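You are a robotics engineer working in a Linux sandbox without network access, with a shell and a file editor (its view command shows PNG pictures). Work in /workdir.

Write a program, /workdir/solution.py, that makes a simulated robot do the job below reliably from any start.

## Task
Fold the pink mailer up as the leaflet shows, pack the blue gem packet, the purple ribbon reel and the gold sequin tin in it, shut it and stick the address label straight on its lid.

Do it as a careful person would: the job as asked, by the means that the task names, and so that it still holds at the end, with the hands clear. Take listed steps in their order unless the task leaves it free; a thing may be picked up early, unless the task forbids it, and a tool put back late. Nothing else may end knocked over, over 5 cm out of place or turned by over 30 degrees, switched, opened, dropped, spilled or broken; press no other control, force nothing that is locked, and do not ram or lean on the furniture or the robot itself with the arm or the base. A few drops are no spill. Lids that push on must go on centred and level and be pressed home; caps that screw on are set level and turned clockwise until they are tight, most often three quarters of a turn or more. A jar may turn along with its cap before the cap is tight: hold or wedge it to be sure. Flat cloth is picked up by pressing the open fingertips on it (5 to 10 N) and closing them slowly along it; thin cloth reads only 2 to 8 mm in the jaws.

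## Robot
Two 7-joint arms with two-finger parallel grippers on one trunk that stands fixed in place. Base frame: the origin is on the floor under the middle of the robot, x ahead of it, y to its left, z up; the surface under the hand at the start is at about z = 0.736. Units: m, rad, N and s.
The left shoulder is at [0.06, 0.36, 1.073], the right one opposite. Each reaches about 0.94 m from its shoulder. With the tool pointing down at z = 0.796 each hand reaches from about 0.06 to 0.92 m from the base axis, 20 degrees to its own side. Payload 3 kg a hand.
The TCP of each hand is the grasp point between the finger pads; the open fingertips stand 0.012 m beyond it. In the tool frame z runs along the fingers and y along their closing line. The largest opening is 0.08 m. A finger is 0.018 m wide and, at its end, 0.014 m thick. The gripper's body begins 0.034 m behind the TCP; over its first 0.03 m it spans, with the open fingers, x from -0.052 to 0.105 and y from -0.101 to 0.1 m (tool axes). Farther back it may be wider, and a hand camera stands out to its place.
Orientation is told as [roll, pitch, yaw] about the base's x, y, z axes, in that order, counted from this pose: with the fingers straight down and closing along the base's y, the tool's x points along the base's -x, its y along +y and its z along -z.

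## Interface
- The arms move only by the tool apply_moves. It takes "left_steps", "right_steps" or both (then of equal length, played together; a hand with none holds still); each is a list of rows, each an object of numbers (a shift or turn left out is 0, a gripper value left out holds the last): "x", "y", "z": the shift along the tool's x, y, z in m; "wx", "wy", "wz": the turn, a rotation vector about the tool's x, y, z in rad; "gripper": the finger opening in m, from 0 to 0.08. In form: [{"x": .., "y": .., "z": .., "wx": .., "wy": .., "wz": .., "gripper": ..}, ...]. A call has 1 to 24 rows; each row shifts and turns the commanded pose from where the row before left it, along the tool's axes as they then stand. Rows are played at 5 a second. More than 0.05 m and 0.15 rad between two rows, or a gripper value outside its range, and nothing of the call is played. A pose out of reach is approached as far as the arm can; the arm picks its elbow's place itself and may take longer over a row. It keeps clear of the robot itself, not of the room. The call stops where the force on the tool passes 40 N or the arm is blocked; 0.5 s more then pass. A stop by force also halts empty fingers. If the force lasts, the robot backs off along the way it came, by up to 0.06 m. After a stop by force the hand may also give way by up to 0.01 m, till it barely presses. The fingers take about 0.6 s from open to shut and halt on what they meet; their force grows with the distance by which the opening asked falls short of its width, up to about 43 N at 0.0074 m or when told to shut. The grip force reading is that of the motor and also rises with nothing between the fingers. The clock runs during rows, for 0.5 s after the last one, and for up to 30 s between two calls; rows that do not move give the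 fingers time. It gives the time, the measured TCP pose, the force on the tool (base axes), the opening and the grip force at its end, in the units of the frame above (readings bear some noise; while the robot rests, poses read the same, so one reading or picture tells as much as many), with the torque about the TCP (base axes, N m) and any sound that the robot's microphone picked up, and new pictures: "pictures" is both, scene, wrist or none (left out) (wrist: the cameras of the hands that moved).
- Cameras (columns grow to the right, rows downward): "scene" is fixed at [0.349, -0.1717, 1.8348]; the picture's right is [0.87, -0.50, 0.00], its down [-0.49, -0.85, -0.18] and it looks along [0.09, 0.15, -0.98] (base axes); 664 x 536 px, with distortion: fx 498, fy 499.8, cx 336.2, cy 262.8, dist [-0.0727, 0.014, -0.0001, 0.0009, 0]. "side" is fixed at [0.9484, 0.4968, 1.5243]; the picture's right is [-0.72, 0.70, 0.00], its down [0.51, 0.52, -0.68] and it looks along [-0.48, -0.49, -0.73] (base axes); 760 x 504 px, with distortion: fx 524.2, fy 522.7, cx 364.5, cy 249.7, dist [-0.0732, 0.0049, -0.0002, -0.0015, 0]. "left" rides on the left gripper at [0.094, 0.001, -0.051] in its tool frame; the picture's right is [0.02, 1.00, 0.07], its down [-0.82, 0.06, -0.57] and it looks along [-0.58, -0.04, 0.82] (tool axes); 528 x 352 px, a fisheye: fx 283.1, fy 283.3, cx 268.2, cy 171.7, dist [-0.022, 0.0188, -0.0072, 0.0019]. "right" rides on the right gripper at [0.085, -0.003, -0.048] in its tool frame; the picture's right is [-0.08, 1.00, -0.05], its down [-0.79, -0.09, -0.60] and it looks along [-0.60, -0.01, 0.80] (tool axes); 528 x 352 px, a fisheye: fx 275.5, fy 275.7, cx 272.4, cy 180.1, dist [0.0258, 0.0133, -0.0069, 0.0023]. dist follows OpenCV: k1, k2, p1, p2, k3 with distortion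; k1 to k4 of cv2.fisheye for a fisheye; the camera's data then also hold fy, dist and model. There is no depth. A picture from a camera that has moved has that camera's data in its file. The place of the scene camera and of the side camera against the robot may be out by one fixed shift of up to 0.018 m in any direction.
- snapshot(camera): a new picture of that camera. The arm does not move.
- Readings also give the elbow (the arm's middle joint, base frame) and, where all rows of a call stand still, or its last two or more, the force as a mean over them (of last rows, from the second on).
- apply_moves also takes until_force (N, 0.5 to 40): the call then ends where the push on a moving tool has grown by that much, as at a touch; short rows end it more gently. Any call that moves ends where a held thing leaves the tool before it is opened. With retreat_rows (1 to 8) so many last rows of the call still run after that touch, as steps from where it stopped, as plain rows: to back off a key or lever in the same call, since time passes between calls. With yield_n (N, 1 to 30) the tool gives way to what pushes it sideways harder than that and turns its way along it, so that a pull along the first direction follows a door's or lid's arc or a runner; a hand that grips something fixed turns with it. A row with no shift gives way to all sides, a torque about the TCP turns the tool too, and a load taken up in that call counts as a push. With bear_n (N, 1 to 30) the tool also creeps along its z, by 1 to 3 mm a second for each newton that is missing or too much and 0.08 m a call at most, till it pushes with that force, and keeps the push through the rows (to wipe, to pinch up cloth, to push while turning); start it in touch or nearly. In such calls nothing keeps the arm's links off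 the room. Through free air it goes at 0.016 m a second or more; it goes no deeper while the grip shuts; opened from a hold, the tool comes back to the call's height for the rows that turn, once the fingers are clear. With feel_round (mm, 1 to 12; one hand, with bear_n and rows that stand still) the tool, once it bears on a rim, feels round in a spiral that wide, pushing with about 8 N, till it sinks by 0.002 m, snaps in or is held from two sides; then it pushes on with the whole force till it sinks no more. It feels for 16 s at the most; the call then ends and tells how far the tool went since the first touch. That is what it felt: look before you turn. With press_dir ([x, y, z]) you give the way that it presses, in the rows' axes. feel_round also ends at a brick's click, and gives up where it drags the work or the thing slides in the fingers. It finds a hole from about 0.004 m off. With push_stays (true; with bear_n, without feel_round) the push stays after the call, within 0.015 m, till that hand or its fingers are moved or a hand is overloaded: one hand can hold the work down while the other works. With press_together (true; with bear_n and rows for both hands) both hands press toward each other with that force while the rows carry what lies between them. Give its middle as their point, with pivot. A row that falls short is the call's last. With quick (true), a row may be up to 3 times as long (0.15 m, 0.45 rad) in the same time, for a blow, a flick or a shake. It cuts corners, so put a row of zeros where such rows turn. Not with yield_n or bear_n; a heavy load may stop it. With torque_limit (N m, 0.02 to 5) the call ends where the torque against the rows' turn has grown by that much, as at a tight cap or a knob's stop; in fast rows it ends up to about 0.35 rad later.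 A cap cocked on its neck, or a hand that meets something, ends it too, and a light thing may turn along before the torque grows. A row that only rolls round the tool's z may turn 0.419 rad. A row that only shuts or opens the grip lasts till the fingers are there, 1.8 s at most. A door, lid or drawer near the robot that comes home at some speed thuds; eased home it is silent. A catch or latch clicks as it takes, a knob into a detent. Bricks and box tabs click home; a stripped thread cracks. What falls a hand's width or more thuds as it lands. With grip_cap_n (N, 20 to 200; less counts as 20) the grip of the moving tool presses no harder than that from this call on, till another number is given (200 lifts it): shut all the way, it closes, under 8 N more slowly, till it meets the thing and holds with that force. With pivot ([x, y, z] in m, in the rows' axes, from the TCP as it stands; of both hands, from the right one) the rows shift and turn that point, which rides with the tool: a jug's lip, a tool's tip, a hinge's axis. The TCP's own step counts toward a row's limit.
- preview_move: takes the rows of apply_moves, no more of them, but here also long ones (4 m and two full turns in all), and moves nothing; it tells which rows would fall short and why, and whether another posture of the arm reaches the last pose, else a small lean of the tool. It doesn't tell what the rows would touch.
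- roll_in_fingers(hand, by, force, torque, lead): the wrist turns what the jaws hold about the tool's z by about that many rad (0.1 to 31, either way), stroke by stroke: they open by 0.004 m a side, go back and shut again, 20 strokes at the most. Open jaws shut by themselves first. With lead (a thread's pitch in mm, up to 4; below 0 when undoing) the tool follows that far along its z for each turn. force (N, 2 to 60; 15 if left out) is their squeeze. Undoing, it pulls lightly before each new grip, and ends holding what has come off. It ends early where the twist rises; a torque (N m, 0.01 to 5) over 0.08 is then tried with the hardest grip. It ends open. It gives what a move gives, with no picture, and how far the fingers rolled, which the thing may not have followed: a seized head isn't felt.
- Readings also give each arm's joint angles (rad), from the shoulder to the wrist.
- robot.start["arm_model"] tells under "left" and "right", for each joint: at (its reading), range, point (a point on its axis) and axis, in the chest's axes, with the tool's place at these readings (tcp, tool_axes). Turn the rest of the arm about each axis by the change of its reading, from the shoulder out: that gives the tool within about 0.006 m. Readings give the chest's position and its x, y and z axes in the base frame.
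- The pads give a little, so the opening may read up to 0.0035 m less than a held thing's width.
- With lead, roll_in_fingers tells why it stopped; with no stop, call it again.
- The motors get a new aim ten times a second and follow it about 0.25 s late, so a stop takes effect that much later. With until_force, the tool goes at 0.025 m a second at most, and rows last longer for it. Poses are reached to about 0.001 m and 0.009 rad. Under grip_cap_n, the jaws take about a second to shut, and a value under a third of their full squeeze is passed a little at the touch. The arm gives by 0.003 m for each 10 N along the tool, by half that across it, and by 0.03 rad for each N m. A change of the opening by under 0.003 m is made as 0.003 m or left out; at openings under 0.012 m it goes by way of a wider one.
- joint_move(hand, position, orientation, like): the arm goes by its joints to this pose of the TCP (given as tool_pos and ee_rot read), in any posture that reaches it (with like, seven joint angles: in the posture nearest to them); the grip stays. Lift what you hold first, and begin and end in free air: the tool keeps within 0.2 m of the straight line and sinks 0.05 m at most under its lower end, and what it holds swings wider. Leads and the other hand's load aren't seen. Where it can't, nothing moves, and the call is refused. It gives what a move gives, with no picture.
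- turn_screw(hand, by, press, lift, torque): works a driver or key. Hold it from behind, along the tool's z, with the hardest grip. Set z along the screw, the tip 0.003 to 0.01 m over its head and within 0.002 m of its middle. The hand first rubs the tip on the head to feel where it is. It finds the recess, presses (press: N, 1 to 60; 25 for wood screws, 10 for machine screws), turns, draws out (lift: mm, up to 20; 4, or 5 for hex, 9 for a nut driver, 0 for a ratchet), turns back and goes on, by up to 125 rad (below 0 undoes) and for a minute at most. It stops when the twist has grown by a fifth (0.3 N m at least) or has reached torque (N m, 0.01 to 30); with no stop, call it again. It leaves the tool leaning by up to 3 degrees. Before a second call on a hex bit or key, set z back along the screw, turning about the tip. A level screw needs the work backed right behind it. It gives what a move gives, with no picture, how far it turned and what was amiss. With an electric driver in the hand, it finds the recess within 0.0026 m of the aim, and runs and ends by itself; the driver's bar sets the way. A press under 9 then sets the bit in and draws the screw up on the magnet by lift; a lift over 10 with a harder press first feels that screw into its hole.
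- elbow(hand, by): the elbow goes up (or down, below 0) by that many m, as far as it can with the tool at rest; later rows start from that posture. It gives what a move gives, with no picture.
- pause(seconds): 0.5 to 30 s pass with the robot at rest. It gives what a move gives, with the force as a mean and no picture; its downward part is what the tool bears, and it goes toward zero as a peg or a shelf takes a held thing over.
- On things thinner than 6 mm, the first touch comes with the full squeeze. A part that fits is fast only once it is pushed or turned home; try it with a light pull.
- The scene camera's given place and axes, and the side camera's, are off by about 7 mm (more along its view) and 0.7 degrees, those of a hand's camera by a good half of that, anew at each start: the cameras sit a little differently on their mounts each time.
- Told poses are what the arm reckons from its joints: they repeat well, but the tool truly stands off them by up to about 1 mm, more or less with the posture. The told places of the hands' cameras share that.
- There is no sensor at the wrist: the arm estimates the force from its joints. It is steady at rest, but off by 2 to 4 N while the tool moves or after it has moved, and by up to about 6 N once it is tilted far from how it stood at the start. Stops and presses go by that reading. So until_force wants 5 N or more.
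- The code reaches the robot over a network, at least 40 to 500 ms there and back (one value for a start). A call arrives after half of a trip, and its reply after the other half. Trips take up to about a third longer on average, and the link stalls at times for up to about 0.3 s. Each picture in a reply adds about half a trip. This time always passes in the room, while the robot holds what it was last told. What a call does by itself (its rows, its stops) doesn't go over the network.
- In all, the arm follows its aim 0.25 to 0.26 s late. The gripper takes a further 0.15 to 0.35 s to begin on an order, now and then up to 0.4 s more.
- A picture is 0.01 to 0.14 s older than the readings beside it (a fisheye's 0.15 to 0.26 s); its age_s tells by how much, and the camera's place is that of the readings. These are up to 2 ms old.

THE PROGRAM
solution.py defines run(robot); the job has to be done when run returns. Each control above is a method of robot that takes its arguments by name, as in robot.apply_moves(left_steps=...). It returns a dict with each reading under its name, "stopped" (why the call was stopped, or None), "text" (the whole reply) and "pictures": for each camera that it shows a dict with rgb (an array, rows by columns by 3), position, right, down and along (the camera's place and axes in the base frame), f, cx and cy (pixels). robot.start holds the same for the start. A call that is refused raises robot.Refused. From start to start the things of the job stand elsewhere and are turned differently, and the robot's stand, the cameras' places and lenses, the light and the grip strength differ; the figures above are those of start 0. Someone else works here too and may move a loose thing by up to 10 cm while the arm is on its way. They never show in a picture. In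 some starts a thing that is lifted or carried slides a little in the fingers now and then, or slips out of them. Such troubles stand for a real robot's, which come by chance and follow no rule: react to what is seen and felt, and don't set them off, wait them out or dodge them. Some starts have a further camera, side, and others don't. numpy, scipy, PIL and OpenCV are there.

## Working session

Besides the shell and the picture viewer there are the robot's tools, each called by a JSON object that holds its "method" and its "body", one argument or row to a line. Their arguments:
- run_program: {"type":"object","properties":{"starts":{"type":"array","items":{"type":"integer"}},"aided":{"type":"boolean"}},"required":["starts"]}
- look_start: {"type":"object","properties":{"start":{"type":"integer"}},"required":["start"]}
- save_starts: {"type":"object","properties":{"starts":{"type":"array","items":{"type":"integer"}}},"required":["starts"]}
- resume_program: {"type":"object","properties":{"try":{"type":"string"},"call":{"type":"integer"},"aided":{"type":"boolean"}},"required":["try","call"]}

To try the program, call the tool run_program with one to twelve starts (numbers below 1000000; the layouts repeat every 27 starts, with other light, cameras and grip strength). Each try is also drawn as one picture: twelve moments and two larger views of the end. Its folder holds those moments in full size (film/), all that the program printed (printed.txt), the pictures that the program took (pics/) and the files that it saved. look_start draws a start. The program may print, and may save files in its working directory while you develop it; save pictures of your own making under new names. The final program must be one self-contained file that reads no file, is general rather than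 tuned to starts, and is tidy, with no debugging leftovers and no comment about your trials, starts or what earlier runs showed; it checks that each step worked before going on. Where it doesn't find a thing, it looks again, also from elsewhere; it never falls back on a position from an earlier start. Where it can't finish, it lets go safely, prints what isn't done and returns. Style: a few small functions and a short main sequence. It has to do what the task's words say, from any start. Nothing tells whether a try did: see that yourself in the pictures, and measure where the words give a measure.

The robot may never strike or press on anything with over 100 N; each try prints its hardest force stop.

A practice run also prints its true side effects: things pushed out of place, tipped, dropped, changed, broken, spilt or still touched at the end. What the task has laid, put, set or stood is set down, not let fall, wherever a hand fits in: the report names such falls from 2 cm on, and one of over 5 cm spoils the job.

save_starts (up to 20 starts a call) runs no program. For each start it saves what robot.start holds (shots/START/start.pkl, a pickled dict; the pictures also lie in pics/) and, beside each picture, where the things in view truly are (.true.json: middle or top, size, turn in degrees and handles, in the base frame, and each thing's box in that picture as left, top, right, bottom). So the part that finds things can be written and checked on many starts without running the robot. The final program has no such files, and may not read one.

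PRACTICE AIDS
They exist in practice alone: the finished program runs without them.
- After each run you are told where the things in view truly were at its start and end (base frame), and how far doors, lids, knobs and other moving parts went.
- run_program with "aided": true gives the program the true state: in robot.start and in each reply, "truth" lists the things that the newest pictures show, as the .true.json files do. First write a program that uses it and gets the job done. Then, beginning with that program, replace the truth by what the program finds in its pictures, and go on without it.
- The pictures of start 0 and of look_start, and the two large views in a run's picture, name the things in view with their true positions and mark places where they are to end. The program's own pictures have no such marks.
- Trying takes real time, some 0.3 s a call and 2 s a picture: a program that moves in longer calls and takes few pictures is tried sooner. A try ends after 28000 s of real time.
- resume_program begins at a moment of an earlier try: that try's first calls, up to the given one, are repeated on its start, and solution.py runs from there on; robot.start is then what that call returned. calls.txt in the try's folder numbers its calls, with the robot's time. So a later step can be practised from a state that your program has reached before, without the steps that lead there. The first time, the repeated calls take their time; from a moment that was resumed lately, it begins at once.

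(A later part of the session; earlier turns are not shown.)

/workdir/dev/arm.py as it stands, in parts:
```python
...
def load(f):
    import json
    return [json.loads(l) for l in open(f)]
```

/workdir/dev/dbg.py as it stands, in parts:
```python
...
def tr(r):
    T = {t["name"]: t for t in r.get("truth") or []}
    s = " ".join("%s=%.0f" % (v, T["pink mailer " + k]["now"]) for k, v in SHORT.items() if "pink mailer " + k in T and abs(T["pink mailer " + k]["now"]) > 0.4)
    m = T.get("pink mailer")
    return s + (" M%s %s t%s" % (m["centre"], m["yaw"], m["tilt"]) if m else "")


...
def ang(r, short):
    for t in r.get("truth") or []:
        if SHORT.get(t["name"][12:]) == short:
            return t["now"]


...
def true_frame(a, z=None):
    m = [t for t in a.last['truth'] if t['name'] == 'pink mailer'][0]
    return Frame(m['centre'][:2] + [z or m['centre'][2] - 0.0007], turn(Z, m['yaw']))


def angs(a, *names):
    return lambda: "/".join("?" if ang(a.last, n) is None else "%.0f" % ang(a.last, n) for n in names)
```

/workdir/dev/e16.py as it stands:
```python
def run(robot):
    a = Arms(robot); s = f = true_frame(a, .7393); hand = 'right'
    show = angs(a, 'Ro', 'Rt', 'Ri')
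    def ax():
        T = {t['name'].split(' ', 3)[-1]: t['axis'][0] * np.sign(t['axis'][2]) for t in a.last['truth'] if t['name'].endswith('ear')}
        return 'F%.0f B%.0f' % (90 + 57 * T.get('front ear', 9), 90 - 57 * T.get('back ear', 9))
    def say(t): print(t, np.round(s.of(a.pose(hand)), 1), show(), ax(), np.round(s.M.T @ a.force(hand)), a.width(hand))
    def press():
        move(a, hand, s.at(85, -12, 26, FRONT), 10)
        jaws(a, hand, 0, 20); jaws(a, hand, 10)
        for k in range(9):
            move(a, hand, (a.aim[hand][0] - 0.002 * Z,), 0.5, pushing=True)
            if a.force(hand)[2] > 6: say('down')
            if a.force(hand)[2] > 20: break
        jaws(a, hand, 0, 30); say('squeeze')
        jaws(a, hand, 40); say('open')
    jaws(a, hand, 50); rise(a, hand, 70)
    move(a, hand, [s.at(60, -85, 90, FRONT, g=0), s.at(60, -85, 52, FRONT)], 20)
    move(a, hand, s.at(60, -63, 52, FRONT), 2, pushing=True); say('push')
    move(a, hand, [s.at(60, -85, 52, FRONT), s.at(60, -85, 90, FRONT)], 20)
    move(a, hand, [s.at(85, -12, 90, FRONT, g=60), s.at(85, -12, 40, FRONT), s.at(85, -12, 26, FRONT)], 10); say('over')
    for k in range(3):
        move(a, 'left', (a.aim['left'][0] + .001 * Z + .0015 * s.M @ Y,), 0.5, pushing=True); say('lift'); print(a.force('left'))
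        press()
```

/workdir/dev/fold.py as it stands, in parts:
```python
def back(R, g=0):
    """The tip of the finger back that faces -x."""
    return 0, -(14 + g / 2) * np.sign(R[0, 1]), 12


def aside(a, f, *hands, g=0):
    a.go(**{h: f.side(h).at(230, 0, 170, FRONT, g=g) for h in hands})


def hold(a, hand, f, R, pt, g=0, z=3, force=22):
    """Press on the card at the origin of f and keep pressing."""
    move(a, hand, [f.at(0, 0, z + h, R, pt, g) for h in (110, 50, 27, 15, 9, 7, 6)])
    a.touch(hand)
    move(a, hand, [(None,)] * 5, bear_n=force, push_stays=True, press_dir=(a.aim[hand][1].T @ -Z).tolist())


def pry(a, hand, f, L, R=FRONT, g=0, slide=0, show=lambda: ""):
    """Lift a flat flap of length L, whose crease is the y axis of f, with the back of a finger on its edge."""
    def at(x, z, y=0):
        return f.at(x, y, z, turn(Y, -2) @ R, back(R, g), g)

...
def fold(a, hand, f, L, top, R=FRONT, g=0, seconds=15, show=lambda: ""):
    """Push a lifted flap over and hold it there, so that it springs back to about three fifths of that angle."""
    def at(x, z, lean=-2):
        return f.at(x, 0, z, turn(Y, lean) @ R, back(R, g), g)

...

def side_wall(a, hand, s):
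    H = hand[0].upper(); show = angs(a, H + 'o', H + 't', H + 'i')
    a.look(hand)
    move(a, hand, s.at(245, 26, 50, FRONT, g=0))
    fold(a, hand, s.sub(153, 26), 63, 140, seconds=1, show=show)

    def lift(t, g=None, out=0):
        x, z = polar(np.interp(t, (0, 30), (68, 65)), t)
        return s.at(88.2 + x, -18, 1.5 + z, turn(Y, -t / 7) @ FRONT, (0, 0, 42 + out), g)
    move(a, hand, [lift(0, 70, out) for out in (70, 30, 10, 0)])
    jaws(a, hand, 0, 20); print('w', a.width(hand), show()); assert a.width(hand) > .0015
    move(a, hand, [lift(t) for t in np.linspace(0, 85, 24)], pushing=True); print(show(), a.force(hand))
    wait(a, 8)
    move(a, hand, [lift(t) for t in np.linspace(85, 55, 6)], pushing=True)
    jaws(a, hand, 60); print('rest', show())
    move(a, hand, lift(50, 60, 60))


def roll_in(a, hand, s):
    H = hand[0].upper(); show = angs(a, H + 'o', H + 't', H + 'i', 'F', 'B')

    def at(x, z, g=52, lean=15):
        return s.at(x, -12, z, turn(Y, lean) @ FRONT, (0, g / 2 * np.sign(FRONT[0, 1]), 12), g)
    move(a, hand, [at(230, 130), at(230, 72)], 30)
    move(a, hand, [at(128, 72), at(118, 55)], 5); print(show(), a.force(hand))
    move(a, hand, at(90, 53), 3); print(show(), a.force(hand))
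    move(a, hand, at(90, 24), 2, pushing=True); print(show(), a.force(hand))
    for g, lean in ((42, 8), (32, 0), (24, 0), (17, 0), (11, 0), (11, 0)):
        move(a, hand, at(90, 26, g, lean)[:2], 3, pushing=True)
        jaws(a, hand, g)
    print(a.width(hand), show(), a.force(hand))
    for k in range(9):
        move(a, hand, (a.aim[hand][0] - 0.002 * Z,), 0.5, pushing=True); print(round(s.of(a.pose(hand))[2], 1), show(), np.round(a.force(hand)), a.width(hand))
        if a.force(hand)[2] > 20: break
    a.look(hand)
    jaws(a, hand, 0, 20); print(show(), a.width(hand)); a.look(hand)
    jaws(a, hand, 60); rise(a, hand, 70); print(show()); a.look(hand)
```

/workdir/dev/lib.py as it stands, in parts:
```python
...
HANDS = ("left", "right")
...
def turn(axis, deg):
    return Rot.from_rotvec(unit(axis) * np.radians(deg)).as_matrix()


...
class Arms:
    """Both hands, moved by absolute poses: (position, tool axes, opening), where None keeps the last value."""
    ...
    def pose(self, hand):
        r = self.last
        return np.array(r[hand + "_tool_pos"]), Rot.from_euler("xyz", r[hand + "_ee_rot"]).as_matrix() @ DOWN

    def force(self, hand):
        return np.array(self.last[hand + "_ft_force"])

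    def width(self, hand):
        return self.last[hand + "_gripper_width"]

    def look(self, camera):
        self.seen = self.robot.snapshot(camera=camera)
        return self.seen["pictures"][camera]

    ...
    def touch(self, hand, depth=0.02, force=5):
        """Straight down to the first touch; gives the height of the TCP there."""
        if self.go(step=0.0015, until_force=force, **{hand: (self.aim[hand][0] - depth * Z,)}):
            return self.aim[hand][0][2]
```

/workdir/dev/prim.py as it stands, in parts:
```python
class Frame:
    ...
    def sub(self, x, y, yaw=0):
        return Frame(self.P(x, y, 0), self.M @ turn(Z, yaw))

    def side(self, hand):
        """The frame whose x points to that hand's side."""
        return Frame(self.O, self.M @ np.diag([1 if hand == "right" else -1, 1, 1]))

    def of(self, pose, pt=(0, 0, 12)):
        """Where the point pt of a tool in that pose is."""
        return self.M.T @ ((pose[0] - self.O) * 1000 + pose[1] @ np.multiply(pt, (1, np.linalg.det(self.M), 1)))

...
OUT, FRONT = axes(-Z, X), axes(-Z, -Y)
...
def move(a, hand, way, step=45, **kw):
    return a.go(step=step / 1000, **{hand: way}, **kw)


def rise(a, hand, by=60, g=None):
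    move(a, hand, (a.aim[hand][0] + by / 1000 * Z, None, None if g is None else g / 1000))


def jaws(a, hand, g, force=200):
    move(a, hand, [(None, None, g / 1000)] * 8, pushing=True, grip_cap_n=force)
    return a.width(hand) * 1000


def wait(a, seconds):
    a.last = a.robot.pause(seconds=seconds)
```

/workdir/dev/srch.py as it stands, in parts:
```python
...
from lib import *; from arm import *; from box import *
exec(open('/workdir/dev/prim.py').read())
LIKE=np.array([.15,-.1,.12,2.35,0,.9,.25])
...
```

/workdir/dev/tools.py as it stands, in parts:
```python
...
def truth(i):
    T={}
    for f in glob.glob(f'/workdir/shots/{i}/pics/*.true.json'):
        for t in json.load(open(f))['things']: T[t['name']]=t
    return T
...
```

{"method": "resume_program", "body": {
  "try": "045_start15",
  "call": 153,
  "aided": true
}}

```text
start 15: the program ran to its end; ended at 549 s after 48 calls; force stops 0; side effects: kit box left back ear is still touched; kit box right inner is still touched; kit box right roll is still touched; picture: runs/050_start15/film.png
truly, at the start (base frame, m): pink mailer middle [0.526, -0.018, 0.74], turned -92.0 degrees; blue gem packet middle [0.582, 0.26, 0.748], turned -102.0 degrees; pink mailer inside top [0.53, -0.018, 0.742], turned -92.0 degrees; purple ribbon reel middle [0.324, 0.202, 0.747], turned 98.0 degrees; gold sequin tin middle [0.605, -0.264, 0.746], turned -97.0 degrees; address label middle [0.654, -0.375, 0.814], turned -94.0 degrees; label feeder middle [0.702, -0.379, 0.776], turned -94.0 degrees; pink mailer left inner wall middle [0.532, 0.168, 0.74], turned to -0.0 degrees (shut 90.0, open 0.0); pink mailer left wall top middle [0.531, 0.135, 0.74], turned to -0.0 degrees (shut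 90.0, open 0.0); pink mailer left outer wall middle [0.53, 0.101, 0.74], turned to -0.0 degrees (shut 90.0, open 0.0); pink mailer right inner wall middle [0.521, -0.204, 0.74], turned to -0.0 degrees (shut 90.0, open 0.0); pink mailer left back ear middle [0.61, 0.087, 0.74], turned to 0.0 degrees (shut 90.0, open 0.0); pink mailer left front ear middle [0.449, 0.092, 0.74], turned to -0.0 degrees (shut 90.0, open 0.0); pink mailer right wall top middle [0.522, -0.171, 0.74], turned to -0.0 degrees (shut 90.0, open 0.0); pink mailer right back ear middle [0.604, -0.128, 0.74], turned to 0.0 degrees (shut 90.0, open 0.0); pink mailer right outer wall middle [0.523, -0.137, 0.74], turned to -0.0 degrees (shut 90.0, open 0.0)
truly, at the end (base frame, m): pink mailer middle [0.536, -0.02, 0.74], turned -96.0 degrees; blue gem packet middle [0.582, 0.26, 0.748], turned -102.0 degrees; pink mailer inside top [0.54, -0.021, 0.742], turned -96.0 degrees; purple ribbon reel middle [0.324, 0.202, 0.747], turned 98.0 degrees; gold sequin tin middle [0.605, -0.264, 0.746], turned -97.0 degrees; address label middle [0.654, -0.375, 0.814], turned -94.0 degrees; pink mailer right front ear middle [0.498, -0.102, 0.77], turned to 89.5 degrees (shut 90.0, open 0.0); pink mailer right outer wall middle [0.526, -0.108, 0.771], turned to 89.8 degrees (shut 90.0, open 0.0); pink mailer right inner wall middle [0.528, -0.093, 0.777], turned to 100.8 degrees (shut 90.0, open 0.0); pink mailer right wall top middle [0.527, -0.105, 0.803], turned to 59.8 degrees (shut 90.0, open 0.0); pink mailer left outer wall middle [0.549, 0.098, 0.741], turned to 0.6 degrees (shut 90.0, open 0.0); pink mailer left wall top middle [0.553, 0.132, 0.741], turned to 0.2 degrees (shut 90.0, open 0.0); pink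 mailer left back ear middle [0.574, 0.059, 0.769], turned to 94.4 degrees (shut 90.0, open 0.0); pink mailer left front ear middle [0.516, 0.067, 0.77], turned to 90.5 degrees (shut 90.0, open 0.0); pink mailer left inner wall middle [0.556, 0.164, 0.742], turned to 0.0 degrees (shut 90.0, open 0.0); pink mailer left lid wing middle [0.598, 0.073, 0.851], turned to 0.2 degrees (shut 90.0, open 0.0)
truly, parts that move: pink mailer left inner wall turns from 90 (shut) to 0 (open) degrees: -0 at the start, -0 to -0 on the way, 0 at the end; pink mailer left wall top turns from 90 (shut) to 0 (open) degrees: -0 at the start, -0 to 0.2 on the way, 0.2 at the end; pink mailer left outer wall turns from 90 (shut) to 0 (open) degrees: -0 at the start, -0 to 0.7 on the way, 0.6 at the end; pink mailer right inner wall turns from 90 (shut) to 0 (open) degrees: -0 at the start, -0 to 121.4 on the way, 100.8 at the end; pink mailer left back ear turns from 90 (shut) to 0 (open) degrees: 0 at the start, 0 to 94.4 on the way, 94.4 at the end; pink mailer left front ear turns from 90 (shut) to 0 (open) degrees: -0 at the start, -0 to 90.6 on the way, 90.5 at the end; pink mailer right wall top turns from 90 (shut) to 0 (open) degrees: -0 at the start, -0 to 70.6 on the way, 59.8 at the end; pink mailer right back ear turns from 90 (shut) to 0 (open) degrees: 0 at the start, 0 to 0 on the way, 0 at the end
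push [ 59.5 -62.4  52.3] 89/52/95 F90 B92 [-1. -2. -0.] 0.0
over [ 85.3 -11.8  25.8] 88/50/99 F90 B92 [ 2. -0.  2.] 0.0602
lift [ 85.1 -11.8  26.2] 88/50/98 F90 B92 [ 2. -0.  2.] 0.0602
[-5.5  3.6 17.8]
down [ 84.9 -11.6  20.9] 90/59/119 F90 B91 [ 0. -2.  7.] 0.0103
down [ 84.9 -11.4  20.2] 90/66/113 F90 B91 [ 1. -5. 11.] 0.0098
down [ 84.9 -11.4  20.1] 90/66/113 F90 B91 [ 2. -6. 14.] 0.0098
down [ 84.8 -11.3  20. ] 90/68/111 F90 B91 [ 3. -8. 19.] 0.01
down [ 84.8 -11.3  19.9] 90/69/110 F90 B91 [ 4. -9. 24.] 0.0101
squeeze [ 85.2 -11.1  19.8] 90/70/110 F90 B91 [ 4. -8. 25.] 0.0092
open [ 85.2 -11.2  20.7] 90/58/102 F90 B92 [-0. -1.  4.] 0.0403
lift [ 85.2 -11.2  20.7] 90/58/102 F90 B91 [-0. -1.  4.] 0.0403
[-6.8  2.1 15.2]
down [ 85.1 -11.6  20.9] 90/60/119 F90 B91 [-2. -0.  9.] 0.0096
down [ 84.9 -11.7  20.5] 90/64/115 F90 B91 [-0. -2. 13.] 0.0098
down [ 84.8 -11.6  20.2] 90/68/111 F90 B91 [ 0. -3. 16.] 0.0101
down [ 84.7 -11.5  20.1] 90/68/110 F90 B91 [ 1. -4. 21.] 0.0103
squeeze [ 85.  -11.5  20. ] 90/69/111 F90 B91 [ 2. -6. 22.] 0.0092
open [ 85.1 -11.8  21. ] 90/58/102 F90 B91 [-2.  1.  4.] 0.0402
lift [ 84.8 -11.9  21. ] 89/58/102 F90 B91 [-2. -0.  4.] 0.0402
[-6.4  2.7 15. ]
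down [ 85.  -11.8  20.8] 90/60/118 F90 B91 [ 1. -5.  7.] 0.0102
down [ 85.1 -11.8  20.4] 90/65/113 F90 B91 [ 2. -6. 12.] 0.0106
down [ 85.1 -11.6  20.1] 90/68/110 F90 B91 [ 2. -7. 14.] 0.0107
  ! t=539 stopped in row 4 (right hand): the held thing left the tool; the commanded pose is now the measured one
down [ 85.3 -10.6  19.9] 90/70/109 F90 B91 [-1. -6.  8.] 0.0106
down [ 85.3 -10.5  19.9] 90/70/110 F90 B91 [-0. -5. 13.] 0.0096
squeeze [ 85.7 -10.5  19.7] 90/71/110 F90 B91 [ 0. -4. 12.] 0.0092
open [ 85.5 -10.3  20.9] 90/60/101 F90 B91 [-2. -1.  4.] 0.0402
```

```bash
cd /workdir && python3 - <<'E'
import sys; sys.path.insert(0,'dev')
from tools import *
import collections
D=collections.defaultdict(list)
for i in range(27):
    T=truth(i); m=T['pink mailer']
    # refine frame by symmetric pivots
    M=turn(Z,m['yaw']); O=np.array(m['centre'])
    for k,t in T.items():
        if 'pivot' in t:
            kk=k[12:].replace('left ','').replace('right ','').replace('front ear','ear').replace('back ear','ear')
            sg=np.array([-1 if 'left' in k else 1,-1 if 'front ear' in k else 1,1])
            D[kk].append(np.concatenate([M.T@(np.array(t[q] if q!='handles' else t[q][0])-O)*sg*1000 if q in t else np.zeros(3) for q in ('centre','pivot','handles')]))
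for k,v in D.items(): print(k,len(v),np.round(np.mean(v,0),1))
E
python3 - <<'E'
import cv2,numpy as np
for P in ([(85,54.5),(129,54.5),(132,57.5),(132,97),(108,110),(85,111)],[(85,54.5),(129,54.5),(132,57.5),(132,96),(108,108.5),(85,109.5)]):
    m=cv2.moments(np.array(P,np.float32)); print(m['m10']/m['m00'],m['m01']/m['m00'])
E
```

```text
ear 66 [107.5  80.5   0.   84.8  82.8   0.  124.4  76.8   0. ]
inner wall 38 [1.858e+02 1.000e-01 0.000e+00 1.561e+02 2.000e-01 0.000e+00 2.081e+02
 1.000e-01 0.000e+00]
wall top 37 [1.528e+02 1.000e-01 0.000e+00 1.493e+02 1.000e-01 0.000e+00 0.000e+00
 0.000e+00 0.000e+00]
outer wall 37 [ 1.19e+02 -0.00e+00  0.00e+00  8.83e+01  1.00e-01  0.00e+00  0.00e+00
  0.00e+00  0.00e+00]
front wall 11 [  0.1 -81.6   0.    0.1 -51.4   0.    0.    0.    0. ]
lid wing 28 [ 99.4 162.5   0.   77.  160.8   0.  121.  172.6   0. ]
lid 10 [ -0.2 162.5   0.   -0.3 112.8   0.    0.    0.    0. ]
tuck flap 10 [ -0.3 239.1   0.   -0.4 212.2   0.   -0.4 258.2   0. ]
back wall 7 [-0.4 82.2  0.  -0.3 51.8  0.   0.   0.   0. ]
107.40167378193398 80.94499220708815
107.41092553931801 80.2500347947112
```

```bash
cd /workdir && python3 - <<'E'
s=open('dev/e16.py').read()
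i=s.index("    for k in range(3):")
s=s[:i]+'''    for k in range(14):
        move(a, 'left', (a.aim['left'][0] + .001 * Z,), 0.5, pushing=True)
        if int(ax().split('B')[1]) < 90: break
    say('lift'); print(k, a.force('left'))
    press()
    move(a, hand, [s.at(85, -12, 90, FRONT, g=60), s.at(78, -12, 90, FRONT, g=0), s.at(78, -12, 72, FRONT)], 5); say('tip')
    a.touch(hand); say('touch')
    for k in range(9):
        move(a, hand, (a.aim[hand][0] - 0.002 * Z,), 0.5, pushing=True); say('down')
        if a.force(hand)[2] > 28: break
    p = a.aim[hand][0]
    for k in (-3, 3, 5, 0):
        move(a, hand, (p + k * 0.001 * s.M @ X,), 1, pushing=True); say('x%d' % k)
    rise(a, hand, 30); say('up')
'''
open('dev/e16.py','w').write(s)
E
dev/mk prim.py fold.py dbg.py e16.py
```

```text
(no output)
```

{"method": "resume_program", "body": {
  "try": "045_start15",
  "call": 153,
  "aided": true
}}

```text
start 15: the program ran to its end; ended at 532 s after 47 calls; force stops 0; side effects: none; picture: runs/051_start15/film.png
truly, at the start (base frame, m): pink mailer middle [0.526, -0.018, 0.74], turned -92.0 degrees; blue gem packet middle [0.582, 0.26, 0.748], turned -102.0 degrees; pink mailer inside top [0.53, -0.018, 0.742], turned -92.0 degrees; purple ribbon reel middle [0.324, 0.202, 0.747], turned 98.0 degrees; gold sequin tin middle [0.605, -0.264, 0.746], turned -97.0 degrees; address label middle [0.654, -0.375, 0.814], turned -94.0 degrees; label feeder middle [0.702, -0.379, 0.776], turned -94.0 degrees; pink mailer left inner wall middle [0.532, 0.168, 0.74], turned to -0.0 degrees (shut 90.0, open 0.0); pink mailer left wall top middle [0.531, 0.135, 0.74], turned to -0.0 degrees (shut 90.0, open 0.0); pink mailer left outer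 wall middle [0.53, 0.101, 0.74], turned to -0.0 degrees (shut 90.0, open 0.0); pink mailer right inner wall middle [0.521, -0.204, 0.74], turned to -0.0 degrees (shut 90.0, open 0.0); pink mailer left back ear middle [0.61, 0.087, 0.74], turned to 0.0 degrees (shut 90.0, open 0.0); pink mailer left front ear middle [0.449, 0.092, 0.74], turned to -0.0 degrees (shut 90.0, open 0.0); pink mailer right wall top middle [0.522, -0.171, 0.74], turned to -0.0 degrees (shut 90.0, open 0.0); pink mailer right back ear middle [0.604, -0.128, 0.74], turned to 0.0 degrees (shut 90.0, open 0.0); pink mailer right outer wall middle [0.523, -0.137, 0.74], turned to -0.0 degrees (shut 90.0, open 0.0)
truly, at the end (base frame, m): pink mailer middle [0.534, -0.019, 0.74], turned -96.0 degrees; blue gem packet middle [0.582, 0.26, 0.748], turned -102.0 degrees; pink mailer inside top [0.538, -0.02, 0.742], turned -96.0 degrees; purple ribbon reel middle [0.324, 0.202, 0.747], turned 98.0 degrees; gold sequin tin middle [0.605, -0.264, 0.746], turned -97.0 degrees; address label middle [0.654, -0.375, 0.814], turned -94.0 degrees; pink mailer right wall top middle [0.525, -0.104, 0.801], turned to 93.2 degrees (shut 90.0, open 0.0); pink mailer left outer wall middle [0.547, 0.099, 0.74], turned to 0.1 degrees (shut 90.0, open 0.0); pink mailer left wall top middle [0.551, 0.132, 0.741], turned to 0.2 degrees (shut 90.0, open 0.0); pink mailer left back ear middle [0.573, 0.062, 0.77], turned to 88.8 degrees (shut 90.0, open 0.0); pink mailer right inner wall middle [0.525, -0.1, 0.771], turned to 86.1 degrees (shut 90.0, open 0.0); pink mailer left front ear middle [0.514, 0.068, 0.77], turned to 90.5 degrees (shut 90.0, open 0.0); pink mailer right outer wall middle [0.524, -0.107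, 0.771], turned to 89.5 degrees (shut 90.0, open 0.0); pink mailer left inner wall middle [0.554, 0.165, 0.741], turned to -0.0 degrees (shut 90.0, open 0.0); pink mailer right lid wing middle [0.58, -0.124, 0.851], turned to -0.9 degrees (shut 90.0, open 0.0); pink mailer left lid wing middle [0.602, 0.073, 0.851], turned to 0.2 degrees (shut 90.0, open 0.0)
truly, parts that move: pink mailer left inner wall turns from 90 (shut) to 0 (open) degrees: -0 at the start, -0 to -0 on the way, -0 at the end; pink mailer left wall top turns from 90 (shut) to 0 (open) degrees: -0 at the start, -0 to 0.2 on the way, 0.2 at the end; pink mailer left outer wall turns from 90 (shut) to 0 (open) degrees: -0 at the start, -0 to 0.7 on the way, 0.1 at the end; pink mailer right inner wall turns from 90 (shut) to 0 (open) degrees: -0 at the start, -0 to 120.6 on the way, 86.1 at the end; pink mailer left back ear turns from 90 (shut) to 0 (open) degrees: 0 at the start, 0 to 92.3 on the way, 88.8 at the end; pink mailer left front ear turns from 90 (shut) to 0 (open) degrees: -0 at the start, -0 to 90.6 on the way, 90.5 at the end; pink mailer right wall top turns from 90 (shut) to 0 (open) degrees: -0 at the start, -0 to 95 on the way, 93.2 at the end; pink mailer right back ear turns from 90 (shut) to 0 (open) degrees: 0 at the start, 0 to 0 on the way, 0 at the end
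push [ 59.5 -62.4  52.3] 89/52/95 F90 B92 [-1. -2. -0.] 0.0
over [ 85.3 -11.8  25.8] 88/50/99 F90 B92 [ 2. -0.  2.] 0.0602
lift [ 85.  -11.5  26. ] 87/49/99 F90 B91 [ 2. -0.  2.] 0.0602
13 [-1.6  1.7  0.9]
down [ 85.  -10.8  20.8] 90/61/118 F90 B85 [ 0. -2.  8.] 0.0091
down [ 85.  -10.6  20.6] 90/62/117 F90 B84 [ 2. -1. 13.] 0.0092
down [ 84.9 -10.6  20.4] 90/65/115 F90 B84 [ 2. -2. 15.] 0.0094
down [ 85.1 -10.4  19.8] 90/71/109 F90 B84 [ 2. -4. 20.] 0.0097
  ! t=500 heard: click
down [ 85.  -10.2  18.6] 90/81/99 F90 B84 [ 5. -2. 21.] 0.01
squeeze [ 84.4 -10.2  18.7] 90/82/99 F90 B87 [ 3. -2. 19.] 0.0094
open [ 84.1 -10.3  18.9] 90/80/99 F90 B87 [ 2. -0.  2.] 0.0404
tip [ 78.4 -11.1  72. ] 90/80/99 F90 B87 [-2. -2. -1.] 0.0
touch [ 78.1 -11.7  64.9] 90/80/99 F90 B87 [ 1. -1.  4.] 0.0
down [ 77.7 -11.5  64.5] 90/80/99 F90 B87 [ 1. -2.  6.] 0.0
down [ 77.2 -11.8  63.7] 90/80/99 F90 B87 [-0. -4.  9.] 0.0
down [ 77.  -11.7  63.2] 90/83/98 F90 B87 [ 0. -5. 13.] 0.0
down [ 77.1 -11.7  63.7] 90/85/95 F90 B87 [-1. -4. 16.] 0.0
down [ 77.  -11.7  63.2] 90/89/91 F90 B87 [ 0. -5. 21.] 0.0
down [ 76.7 -11.4  62.8] 90/94/86 F90 B87 [ 1. -6. 24.] 0.0
down [ 76.7 -11.4  62.6] 90/94/86 F90 B87 [ 2. -8. 29.] 0.0
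x-3 [ 76.3 -11.1  62.6] 90/94/86 F90 B87 [ 9. -8. 31.] 0.0
x3 [ 77.2 -11.1  62.3] 90/95/86 F90 B87 [-3. -6. 28.] 0.0
x5 [ 78.3 -10.9  62.4] 90/95/85 F90 B87 [-6. -8. 28.] 0.0
x0 [ 76.6 -11.   62.5] 90/94/86 F90 B87 [-0. -8. 29.] 0.0
up [ 78.7 -11.6  80.5] 90/93/86 F90 B87 [-2. -1. -0.] 0.0
```

```bash
cd /workdir; python3 - <<'E'
import sys; sys.path.insert(0,'dev')
from tools import *
f=sorted(glob.glob('shots/15/pics/*.true.json'))
j=json.load(open(f[-2])); print({k:(v if k!='things' else '') for k,v in j.items()})
for k,t in truth(15).items():
    if 'pivot' not in t: print(t)
for i in range(27):
    T=truth(i); print(i,[ (np.array(T[k]['size'])*1000).astype(int).tolist() for k in ('blue gem packet','purple ribbon reel','gold sequin tin') if k in T],end=' ')
E
```

```text
{'time_s': 0.0, 'things': ''}
{'name': 'pink mailer', 'centre': [0.526, -0.018, 0.74], 'size': [0.176, 0.103, 0.003], 'yaw': -92.0, 'tilt': 0, 'foot_top_z': [0.739, 0.742], 'box': [21, 6, 149, 115]}
{'name': 'blue gem packet', 'centre': [0.582, 0.26, 0.748], 'size': [0.073, 0.045, 0.017], 'yaw': -102.0, 'tilt': 0, 'foot_top_z': [0.739, 0.756], 'box': [243, 83, 311, 135]}
{'name': 'pink mailer inside', 'top': [0.53, -0.018, 0.742], 'size': [0.132, 0.076], 'yaw': -92.0}
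{'name': 'purple ribbon reel', 'centre': [0.324, 0.202, 0.747], 'size': [0.05, 0.05, 0.016], 'yaw': 98.0, 'tilt': 0, 'foot_top_z': [0.739, 0.755], 'box': [210, -133, 265, -85]}
{'name': 'gold sequin tin', 'centre': [0.605, -0.264, 0.746], 'size': [0.045, 0.045, 0.015], 'yaw': -97.0, 'tilt': 0, 'foot_top_z': [0.739, 0.754], 'box': [-9, 102, 12, 130]}
{'name': 'address label', 'centre': [0.654, -0.375, 0.814], 'size': [0.056, 0.07, 0.0], 'yaw': -94.0, 'tilt': 0, 'foot_top_z': [0.814, 0.815], 'box': [-43, 137, -24, 169]}
{'name': 'label feeder', 'centre': [0.702, -0.379, 0.776], 'size': [0.12, 0.118, 0.075], 'yaw': -94.0, 'tilt': 0, 'foot_top_z': [0.739, 0.814], 'box': [-42, 125, 17, 198]}
0 [[74, 46, 16], [56, 56, 15], [44, 44, 17]] 1 [[68, 41, 16], [51, 51, 15], [47, 47, 15]] 2 [[67, 41, 16], [52, 52, 15], [51, 51, 17]] 3 [[69, 42, 17], [53, 53, 15], [51, 51, 17]] 4 [[72, 44, 17], [48, 48, 17], [49, 49, 16]] 5 [[72, 44, 16], [48, 48, 16], [50, 50, 17]] 6 [[75, 46, 15], [52, 52, 16], [51, 51, 16]] 7 [[77, 47, 16], [54, 54, 15], [51, 51, 16]] 8 [[68, 42, 17], [52, 52, 16], [49, 49, 15]] 9 [[74, 46, 17], [53, 53, 17], [50, 50, 15]] 10 [[76, 47, 15], [51, 51, 15], [48, 48, 15]] 11 [[77, 47, 17], [52, 52, 16], [50, 50, 17]] 12 [[77, 47, 16], [49, 49, 17], [45, 45, 15]] 13 [[70, 43, 15], [53, 53, 16], [50, 50, 15]] 14 [[74, 45, 15], [52, 52, 16], [51, 51, 17]] 15 [[73, 45, 17], [50, 50, 16], [45, 45, 15]] 16 [[74, 45, 15], [51, 51, 16], [47, 47, 15]] 17 [[72, 44, 17], [49, 49, 16], [48, 48, 15]] 18 [[73, 45, 17], [50, 50, 16], [51, 51, 15]] 19 [[70, 43, 17], [50, 50, 15], [47, 47, 16]] 20 [[77, 47, 15], [53, 53, 17], [44, 44, 15]] 21 [[71, 43, 16], [51, 51, 16], [51, 51, 15]] 22 [[70, 43, 17], [50, 50, 15], [44, 44, 16]] 23 [[71, 43, 15], [51, 51, 15], [48, 48, 15]] 24 [[73, 45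, 15], [52, 52, 16], [45, 45, 17]] 25 [[70, 43, 16], [51, 51, 16], [49, 49, 15]] 26 [[74, 45, 16], [49, 49, 17], [49, 49, 17]] 
```

```bash
cd /workdir && tail -2 runs/051_start15/calls.txt; python3 - <<'E'
import json
L=[json.loads(l) for l in open('/workdir/runs/051_start15/log.txt')]
for n,kw,r in L:
    if 'click' in r['text']: print({k:v for k,v in r.items() if 'click' in str(v) and k!='text'})
s=open('dev/fold.py').read()
i=s.index("    for g, lean in ((42, 8)")
s=s[:i]+'''    for g, lean in ((42, 8), (32, 0), (24, 0), (17, 0), (10, 0)):
        move(a, hand, at(90, 26, g, lean)[:2], 3, pushing=True)
        jaws(a, hand, g)
    jaws(a, hand, 0, 20); print(a.width(hand), show(), a.force(hand))


def lock(a, hand, s):
    H = hand[0].upper(); show = angs(a, H + 'o', H + 't', H + 'i', 'F', 'B')
    jaws(a, hand, 10)
    for k in range(12):
        move(a, hand, (a.aim[hand][0] - 0.002 * Z,), 0.5, pushing=True)
        if a.force(hand)[2] > 10: print(round(s.of(a.pose(hand))[2], 1), show(), np.round(a.force(hand)), a.width(hand))
        if a.force(hand)[2] > 27 or "click" in a.last["text"]: break
    jaws(a, hand, 40); rise(a, hand, 70); print(show())


def anchor(a, hand, f):
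    hold(a, hand, f.side(hand).sub(82, -22), turn(Y, 13) @ FRONT, back(FRONT, 80), 80, 64, 24)
'''
s=s.replace("def jaws","def jaws")
open('dev/fold.py','w').write(s)
p=open('dev/prim.py').read()
p=p.replace('''    move(a, hand, [(None, None, g / 1000)] * 8, pushing=True, grip_cap_n=force)
''','''    for _ in range(3):
        if not move(a, hand, [(None, None, g / 1000)] * 8, pushing=True, grip_cap_n=force):
            break
''')
open('dev/prim.py','w').write(p)
E
cat > dev/e17.py <<'E'

def run(robot):
    a = Arms(robot); f = true_frame(a, .7393); now = lambda: true_frame(a, f.O[2])
    rise(a, 'left', 60); aside(a, f, *HANDS); a.look('left'); wait(a, .5)
    print('# anchor'); anchor(a, 'right', now()); print(tr(a.last)); s = now().side('left')
    print('# pry'); pry(a, 'left', s.sub(153, 22), 63, show=angs(a, 'Lo', 'Lt', 'Li')); rise(a, 'left', 90); print(tr(a.last))
    assert ang(a.last, 'Li') > 6 or type(robot).__name__ == 'Mock'
    print('# side'); side_wall(a, 'left', now().side('left')); print(tr(a.last))
    print('# roll'); roll_in(a, 'left', now().side('left')); lock(a, 'left', now().side('left')); print(tr(a.last))
    rise(a, 'right', 60); aside(a, f, *HANDS); a.look('side')
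    print('# anchor2'); anchor(a, 'left', now()); a.look('left'); wait(a, .5); print(tr(a.last))
E
dev/mk prim.py fold.py dbg.py e17.py; python3 dev/mock.py 15 .534 -.019 -96
```

```text
199 531.1 s apply_moves
200 532.0 s apply_moves
{'heard': 'click'}
             gap  258 (8, 8)@2 joint (0.53, 'r4', 2) low 216 ymin -0.49 leaflet 0.00
anchor       gap  176 (8, 8)@5 joint (0.52, 'r4', 5) low  60 ymin -0.49 leaflet 0.00
pry          gap  147 (8, 8)@22 joint (0.57, 'r4', 8) low  41 ymin -0.49 leaflet 0.08
side         gap   29 (8, 8)@35 joint (0.57, 'r4', 26) low  45 ymin -0.49 leaflet 0.08
roll         gap   21 (8, 8)@48 joint (0.51, 'r4', 72) low  48 ymin -0.49 leaflet 0.03
anchor2      gap  176 (8, 8)@74 joint (0.53, 'r4', 74) low  60 ymin -0.49 leaflet 0.02
```

```bash
cd /workdir && sed -i 's/f.side(hand).sub(82, -22), turn(Y, 13) @ FRONT/f.side(hand).sub(76, -22), turn(Y, 5) @ FRONT/' dev/fold.py && dev/mk prim.py fold.py dbg.py e17.py; python3 dev/mock.py 15 .534 -.019 -96
```

```text
             gap  258 (8, 8)@2 joint (0.53, 'r4', 2) low 216 ymin -0.49 leaflet 0.00
anchor       gap  162 (8, 8)@5 joint (0.54, 'r4', 5) low  83 ymin -0.49 leaflet 0.00
pry          gap  134 (8, 8)@22 joint (0.59, 'r4', 8) low  41 ymin -0.49 leaflet 0.08
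side         gap   10 (8, 8)@35 joint (0.59, 'r4', 26) low  45 ymin -0.49 leaflet 0.08
roll         gap    8 (8, 8)@48 joint (0.53, 'r4', 72) low  48 ymin -0.49 leaflet 0.03
anchor2      gap  162 (8, 8)@74 joint (0.53, 'r4', 74) low  83 ymin -0.49 leaflet 0.01
```

{"method": "resume_program", "body": {
  "try": "051_start15",
  "call": 200,
  "aided": true
}}

```text
start 15: the program ran to its end; ended at 579 s after 24 calls; force stops 1, the hardest at 40 N; side effects: kit box right roll is still touched; kit gems is still touched; picture: runs/052_start15/film.png
truly, at the start (base frame, m): pink mailer middle [0.526, -0.018, 0.74], turned -92.0 degrees; blue gem packet middle [0.582, 0.26, 0.748], turned -102.0 degrees; pink mailer inside top [0.53, -0.018, 0.742], turned -92.0 degrees; purple ribbon reel middle [0.324, 0.202, 0.747], turned 98.0 degrees; gold sequin tin middle [0.605, -0.264, 0.746], turned -97.0 degrees; address label middle [0.654, -0.375, 0.814], turned -94.0 degrees; label feeder middle [0.702, -0.379, 0.776], turned -94.0 degrees; pink mailer left inner wall middle [0.532, 0.168, 0.74], turned to -0.0 degrees (shut 90.0, open 0.0); pink mailer left wall top middle [0.531, 0.135, 0.74], turned to -0.0 degrees (shut 90.0, open 0.0); pink mailer left outer wall middle [0.53, 0.101, 0.74], turned to -0.0 degrees (shut 90.0, open 0.0); pink mailer right inner wall middle [0.521, -0.204, 0.74], turned to -0.0 degrees (shut 90.0, open 0.0); pink mailer left back ear middle [0.61, 0.087, 0.74], turned to 0.0 degrees (shut 90.0, open 0.0); pink mailer left front ear middle [0.449, 0.092, 0.74], turned to -0.0 degrees (shut 90.0, open 0.0); pink mailer right wall top middle [0.522, -0.171, 0.74], turned to -0.0 degrees (shut 90.0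, open 0.0); pink mailer right back ear middle [0.604, -0.128, 0.74], turned to 0.0 degrees (shut 90.0, open 0.0); pink mailer right outer wall middle [0.523, -0.137, 0.74], turned to -0.0 degrees (shut 90.0, open 0.0)
truly, at the end (base frame, m): pink mailer middle [0.535, -0.019, 0.741], turned -96.0 degrees; blue gem packet middle [0.582, 0.265, 0.747], turned -102.0 degrees; pink mailer inside top [0.539, -0.019, 0.742], turned -96.0 degrees; purple ribbon reel middle [0.324, 0.202, 0.747], turned 98.0 degrees; gold sequin tin middle [0.605, -0.264, 0.746], turned -97.0 degrees; address label middle [0.654, -0.375, 0.814], turned -94.0 degrees; pink mailer right wall top middle [0.525, -0.104, 0.801], turned to 93.1 degrees (shut 90.0, open 0.0); pink mailer right outer wall middle [0.525, -0.107, 0.771], turned to 89.5 degrees (shut 90.0, open 0.0); pink mailer left inner wall middle [0.555, 0.165, 0.749], turned to 13.4 degrees (shut 90.0, open 0.0); pink mailer right inner wall middle [0.526, -0.1, 0.771], turned to 86.3 degrees (shut 90.0, open 0.0); pink mailer right back ear middle [0.555, -0.107, 0.77], turned to 89.4 degrees (shut 90.0, open 0.0); pink mailer right lid wing middle [0.581, -0.124, 0.851], turned to -0.9 degrees (shut 90.0, open 0.0); pink mailer left wall top middle [0.552, 0.133, 0.741], turned to 0.9 degrees (shut 90.0, open 0.0); pink mailer left outer wall middle [0.548, 0.1, 0.741], turned to 0.2 degrees (shut 90.0, open 0.0); pink mailer front wall middle [0.484, -0.013, 0.771], turned to 89.8 degrees (shut 90.0, open 0.0); pink mailer back wall middle [0.587, -0.025, 0.771], turned to 87.4 degrees (shut 90.0, open 0.0)
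truly, parts that move: pink mailer left inner wall turns from 90 (shut) to 0 (open) degrees: -0 at the start, -0 to 34 on the way, 13.4 at the end; pink mailer left wall top turns from 90 (shut) to 0 (open) degrees: -0 at the start, -0 to 14.7 on the way, 0.9 at the end; pink mailer left outer wall turns from 90 (shut) to 0 (open) degrees: -0 at the start, -0 to 0.7 on the way, 0.2 at the end; pink mailer right inner wall turns from 90 (shut) to 0 (open) degrees: -0 at the start, -0 to 120.6 on the way, 86.3 at the end; pink mailer left back ear turns from 90 (shut) to 0 (open) degrees: 0 at the start, 0 to 92.3 on the way, 88.8 at the end; pink mailer left front ear turns from 90 (shut) to 0 (open) degrees: -0 at the start, -0 to 90.6 on the way, 90.5 at the end; pink mailer right wall top turns from 90 (shut) to 0 (open) degrees: -0 at the start, -0 to 95 on the way, 93.1 at the end; pink mailer right back ear turns from 90 (shut) to 0 (open) degrees: 0 at the start, 0 to 90.2 on the way, 89.4 at the end
# anchor
F=90 B=87 rfe=90 rbe=90 Ro=90 Rt=93 Ri=86 lid=-0 rw=-1 M[0.534, -0.019, 0.74] -96.0 t0
# pry
-0.4 | e1 -0/14/15 11.0 | e1 -0/13/34 10.0 rest 0/1/13
F=90 rfe=90 rbe=90 Lt=1 Li=13 Ro=90 Rt=93 Ri=86 rw=-1 M[0.535, -0.02, 0.74] -96.0 t0
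# side
  ! t=578 stopped in row 3 (left hand): the force on the tool passed its limit at 40 N (the readings are from after the
```

```bash
cd /workdir && sed -i 's/def side_wall(a, hand, s):/def side_wall(a, hand, s, y=26):/; s/s.at(245, 26, 50, FRONT, g=0)/s.at(245, y, 50, FRONT, g=0)/; s/s.sub(153, 26), 63, 140/s.sub(153, y), 63, 140/' dev/fold.py && tail -5 runs/052_start15/calls.txt && cat > dev/e17.py <<'E'

def run(robot):
    a = Arms(robot); f = true_frame(a, .7393); now = lambda: true_frame(a, f.O[2])
    print('# side'); side_wall(a, 'left', now().side('left'), -22); print(tr(a.last))
    print('# roll'); roll_in(a, 'left', now().side('left')); lock(a, 'left', now().side('left')); print(tr(a.last))
    rise(a, 'right', 60); aside(a, f, *HANDS); a.look('side')
    print('# anchor2'); anchor(a, 'left', now()); a.look('left'); wait(a, .5); print(tr(a.last))
E
dev/mk prim.py fold.py dbg.py e17.py
```

```text
220 574.3 s apply_moves
221 575.5 s apply_moves
222 575.8 s snapshot
223 577.2 s apply_moves
224 578.4 s apply_moves
```

{"method": "resume_program", "body": {
  "try": "052_start15",
  "call": 221,
  "aided": true
}}

```text
start 15: the program ran to its end; ended at 700 s after 53 calls; force stops 0; side effects: kit box left inner is still touched; picture: runs/053_start15/film.png
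truly, at the start (base frame, m): pink mailer middle [0.526, -0.018, 0.74], turned -92.0 degrees; blue gem packet middle [0.582, 0.26, 0.748], turned -102.0 degrees; pink mailer inside top [0.53, -0.018, 0.742], turned -92.0 degrees; purple ribbon reel middle [0.324, 0.202, 0.747], turned 98.0 degrees; gold sequin tin middle [0.605, -0.264, 0.746], turned -97.0 degrees; address label middle [0.654, -0.375, 0.814], turned -94.0 degrees; label feeder middle [0.702, -0.379, 0.776], turned -94.0 degrees; pink mailer left inner wall middle [0.532, 0.168, 0.74], turned to -0.0 degrees (shut 90.0, open 0.0); pink mailer left wall top middle [0.531, 0.135, 0.74], turned to -0.0 degrees (shut 90.0, open 0.0); pink mailer left outer wall middle [0.53, 0.101, 0.74], turned to -0.0 degrees (shut 90.0, open 0.0); pink mailer right inner wall middle [0.521, -0.204, 0.74], turned to -0.0 degrees (shut 90.0, open 0.0); pink mailer left back ear middle [0.61, 0.087, 0.74], turned to 0.0 degrees (shut 90.0, open 0.0); pink mailer left front ear middle [0.449, 0.092, 0.74], turned to -0.0 degrees (shut 90.0, open 0.0); pink mailer right wall top middle [0.522, -0.171, 0.74], turned to -0.0 degrees (shut 90.0, open 0.0); pink mailer right back ear middle [0.604, -0.128, 0.74], turned to 0.0 degrees (shut 90.0, open 0.0); pink mailer right outer wall middle [0.523, -0.137, 0.74], turned to -0.0 degrees (shut 90.0, open 0.0)
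truly, at the end (base frame, m): pink mailer middle [0.535, -0.019, 0.74], turned -96.0 degrees; blue gem packet middle [0.582, 0.267, 0.748], turned -101.0 degrees; pink mailer inside top [0.539, -0.02, 0.742], turned -96.0 degrees; purple ribbon reel middle [0.324, 0.202, 0.747], turned 98.0 degrees; gold sequin tin middle [0.605, -0.264, 0.746], turned -97.0 degrees; address label middle [0.654, -0.375, 0.814], turned -94.0 degrees; pink mailer left wall top middle [0.549, 0.106, 0.792], turned to 37.6 degrees (shut 90.0, open 0.0); pink mailer left inner wall middle [0.545, 0.077, 0.799], turned to 82.9 degrees (shut 90.0, open 0.0); pink mailer left outer wall middle [0.547, 0.087, 0.764], turned to 51.6 degrees (shut 90.0, open 0.0); pink mailer left front ear middle [0.515, 0.068, 0.769], turned to 89.5 degrees (shut 90.0, open 0.0); pink mailer left back ear middle [0.574, 0.061, 0.77], turned to 91.6 degrees (shut 90.0, open 0.0); pink mailer left lid wing middle [0.601, 0.073, 0.851], turned to 0.2 degrees (shut 90.0, open 0.0); pink mailer front wall middle [0.484, -0.014, 0.771], turned to 90.0 degrees (shut 90.0, open 0.0); pink mailer back wall middle [0.587, -0.025, 0.771], turned to 87.8 degrees (shut 90.0, open 0.0); pink mailer lid middle [0.591, -0.026, 0.851], turned to -0.5 degrees (shut 90.0, open 0.0); pink mailer right lid wing middle [0.58, -0.124, 0.851], turned to -0.9 degrees (shut 90.0, open 0.0)
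truly, parts that move: pink mailer left inner wall turns from 90 (shut) to 0 (open) degrees: -0 at the start, -0 to 141.3 on the way, 82.9 at the end; pink mailer left wall top turns from 90 (shut) to 0 (open) degrees: -0 at the start, -2.3 to 70.6 on the way, 37.6 at the end; pink mailer left outer wall turns from 90 (shut) to 0 (open) degrees: -0 at the start, -0 to 90.6 on the way, 51.6 at the end; pink mailer right inner wall turns from 90 (shut) to 0 (open) degrees: -0 at the start, -0 to 86.5 on the way, 86.4 at the end; pink mailer left back ear turns from 90 (shut) to 0 (open) degrees: 0 at the start, 0 to 91.6 on the way, 91.6 at the end; pink mailer left front ear turns from 90 (shut) to 0 (open) degrees: -0 at the start, -0 to 91 on the way, 89.5 at the end; pink mailer right wall top turns from 90 (shut) to 0 (open) degrees: -0 at the start, -0 to 94 on the way, 92.9 at the end; pink mailer right back ear turns from 90 (shut) to 0 (open) degrees: 0 at the start, 0 to 90.4 on the way, 90 at the end
# side
6/11/133 [ 2. -2.  2.] > ?/?/73
w 0.0029 1/3/87
85/-2/20 [-1.2  3.7  4.1]
rest 48/-1/43
lfe=90 rbe=90 Lo=48 Lt=-1 Li=43 Ro=90 Rt=93 Ri=86 rw=-1 M[0.535, -0.019, 0.74] -96.0 t0
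# roll
80/6/97/?/? [-0.9  1.4  3.4]
90/5/90/?/? [-0.3  2.4  1.3]
89/8/118/90/? [-2.1  1.3  3.3]
  ! t=646 stopped in row 1 (left hand): the held thing left the tool; the commanded pose is now the measured one
  ! t=656 stopped in row 5 (left hand): the held thing left the tool; the commanded pose is now the measured one
0.0089 90/58/121/?/? [-2.8  3.   0.4]
20.6 90/58/120/90/? [-4.  2. 12.] 0.0104
20.4 90/59/119/90/? [-6.  2. 14.] 0.0106
19.8 90/65/113/90/? [-8.  4. 19.] 0.0109
19.2 90/70/108/90/? [-8.  4. 21.] 0.011
19.2 90/71/107/90/? [-10.   5.  27.] 0.0112
19.2 90/70/107/90/? [-12.   7.  32.] 0.0112
52/36/82/?/?
lfe=89 lbe=88 rbe=90 Lo=52 Lt=36 Li=82 Ro=90 Rt=94 Ri=86 M[0.536, -0.019, 0.74] -96.0 t0
# anchor2
F=90 B=88 lfe=89 lbe=92 Lo=52 Lt=38 Li=83 lid=-0 rw=-1 M[0.535, -0.019, 0.74] -96.0 t0
```

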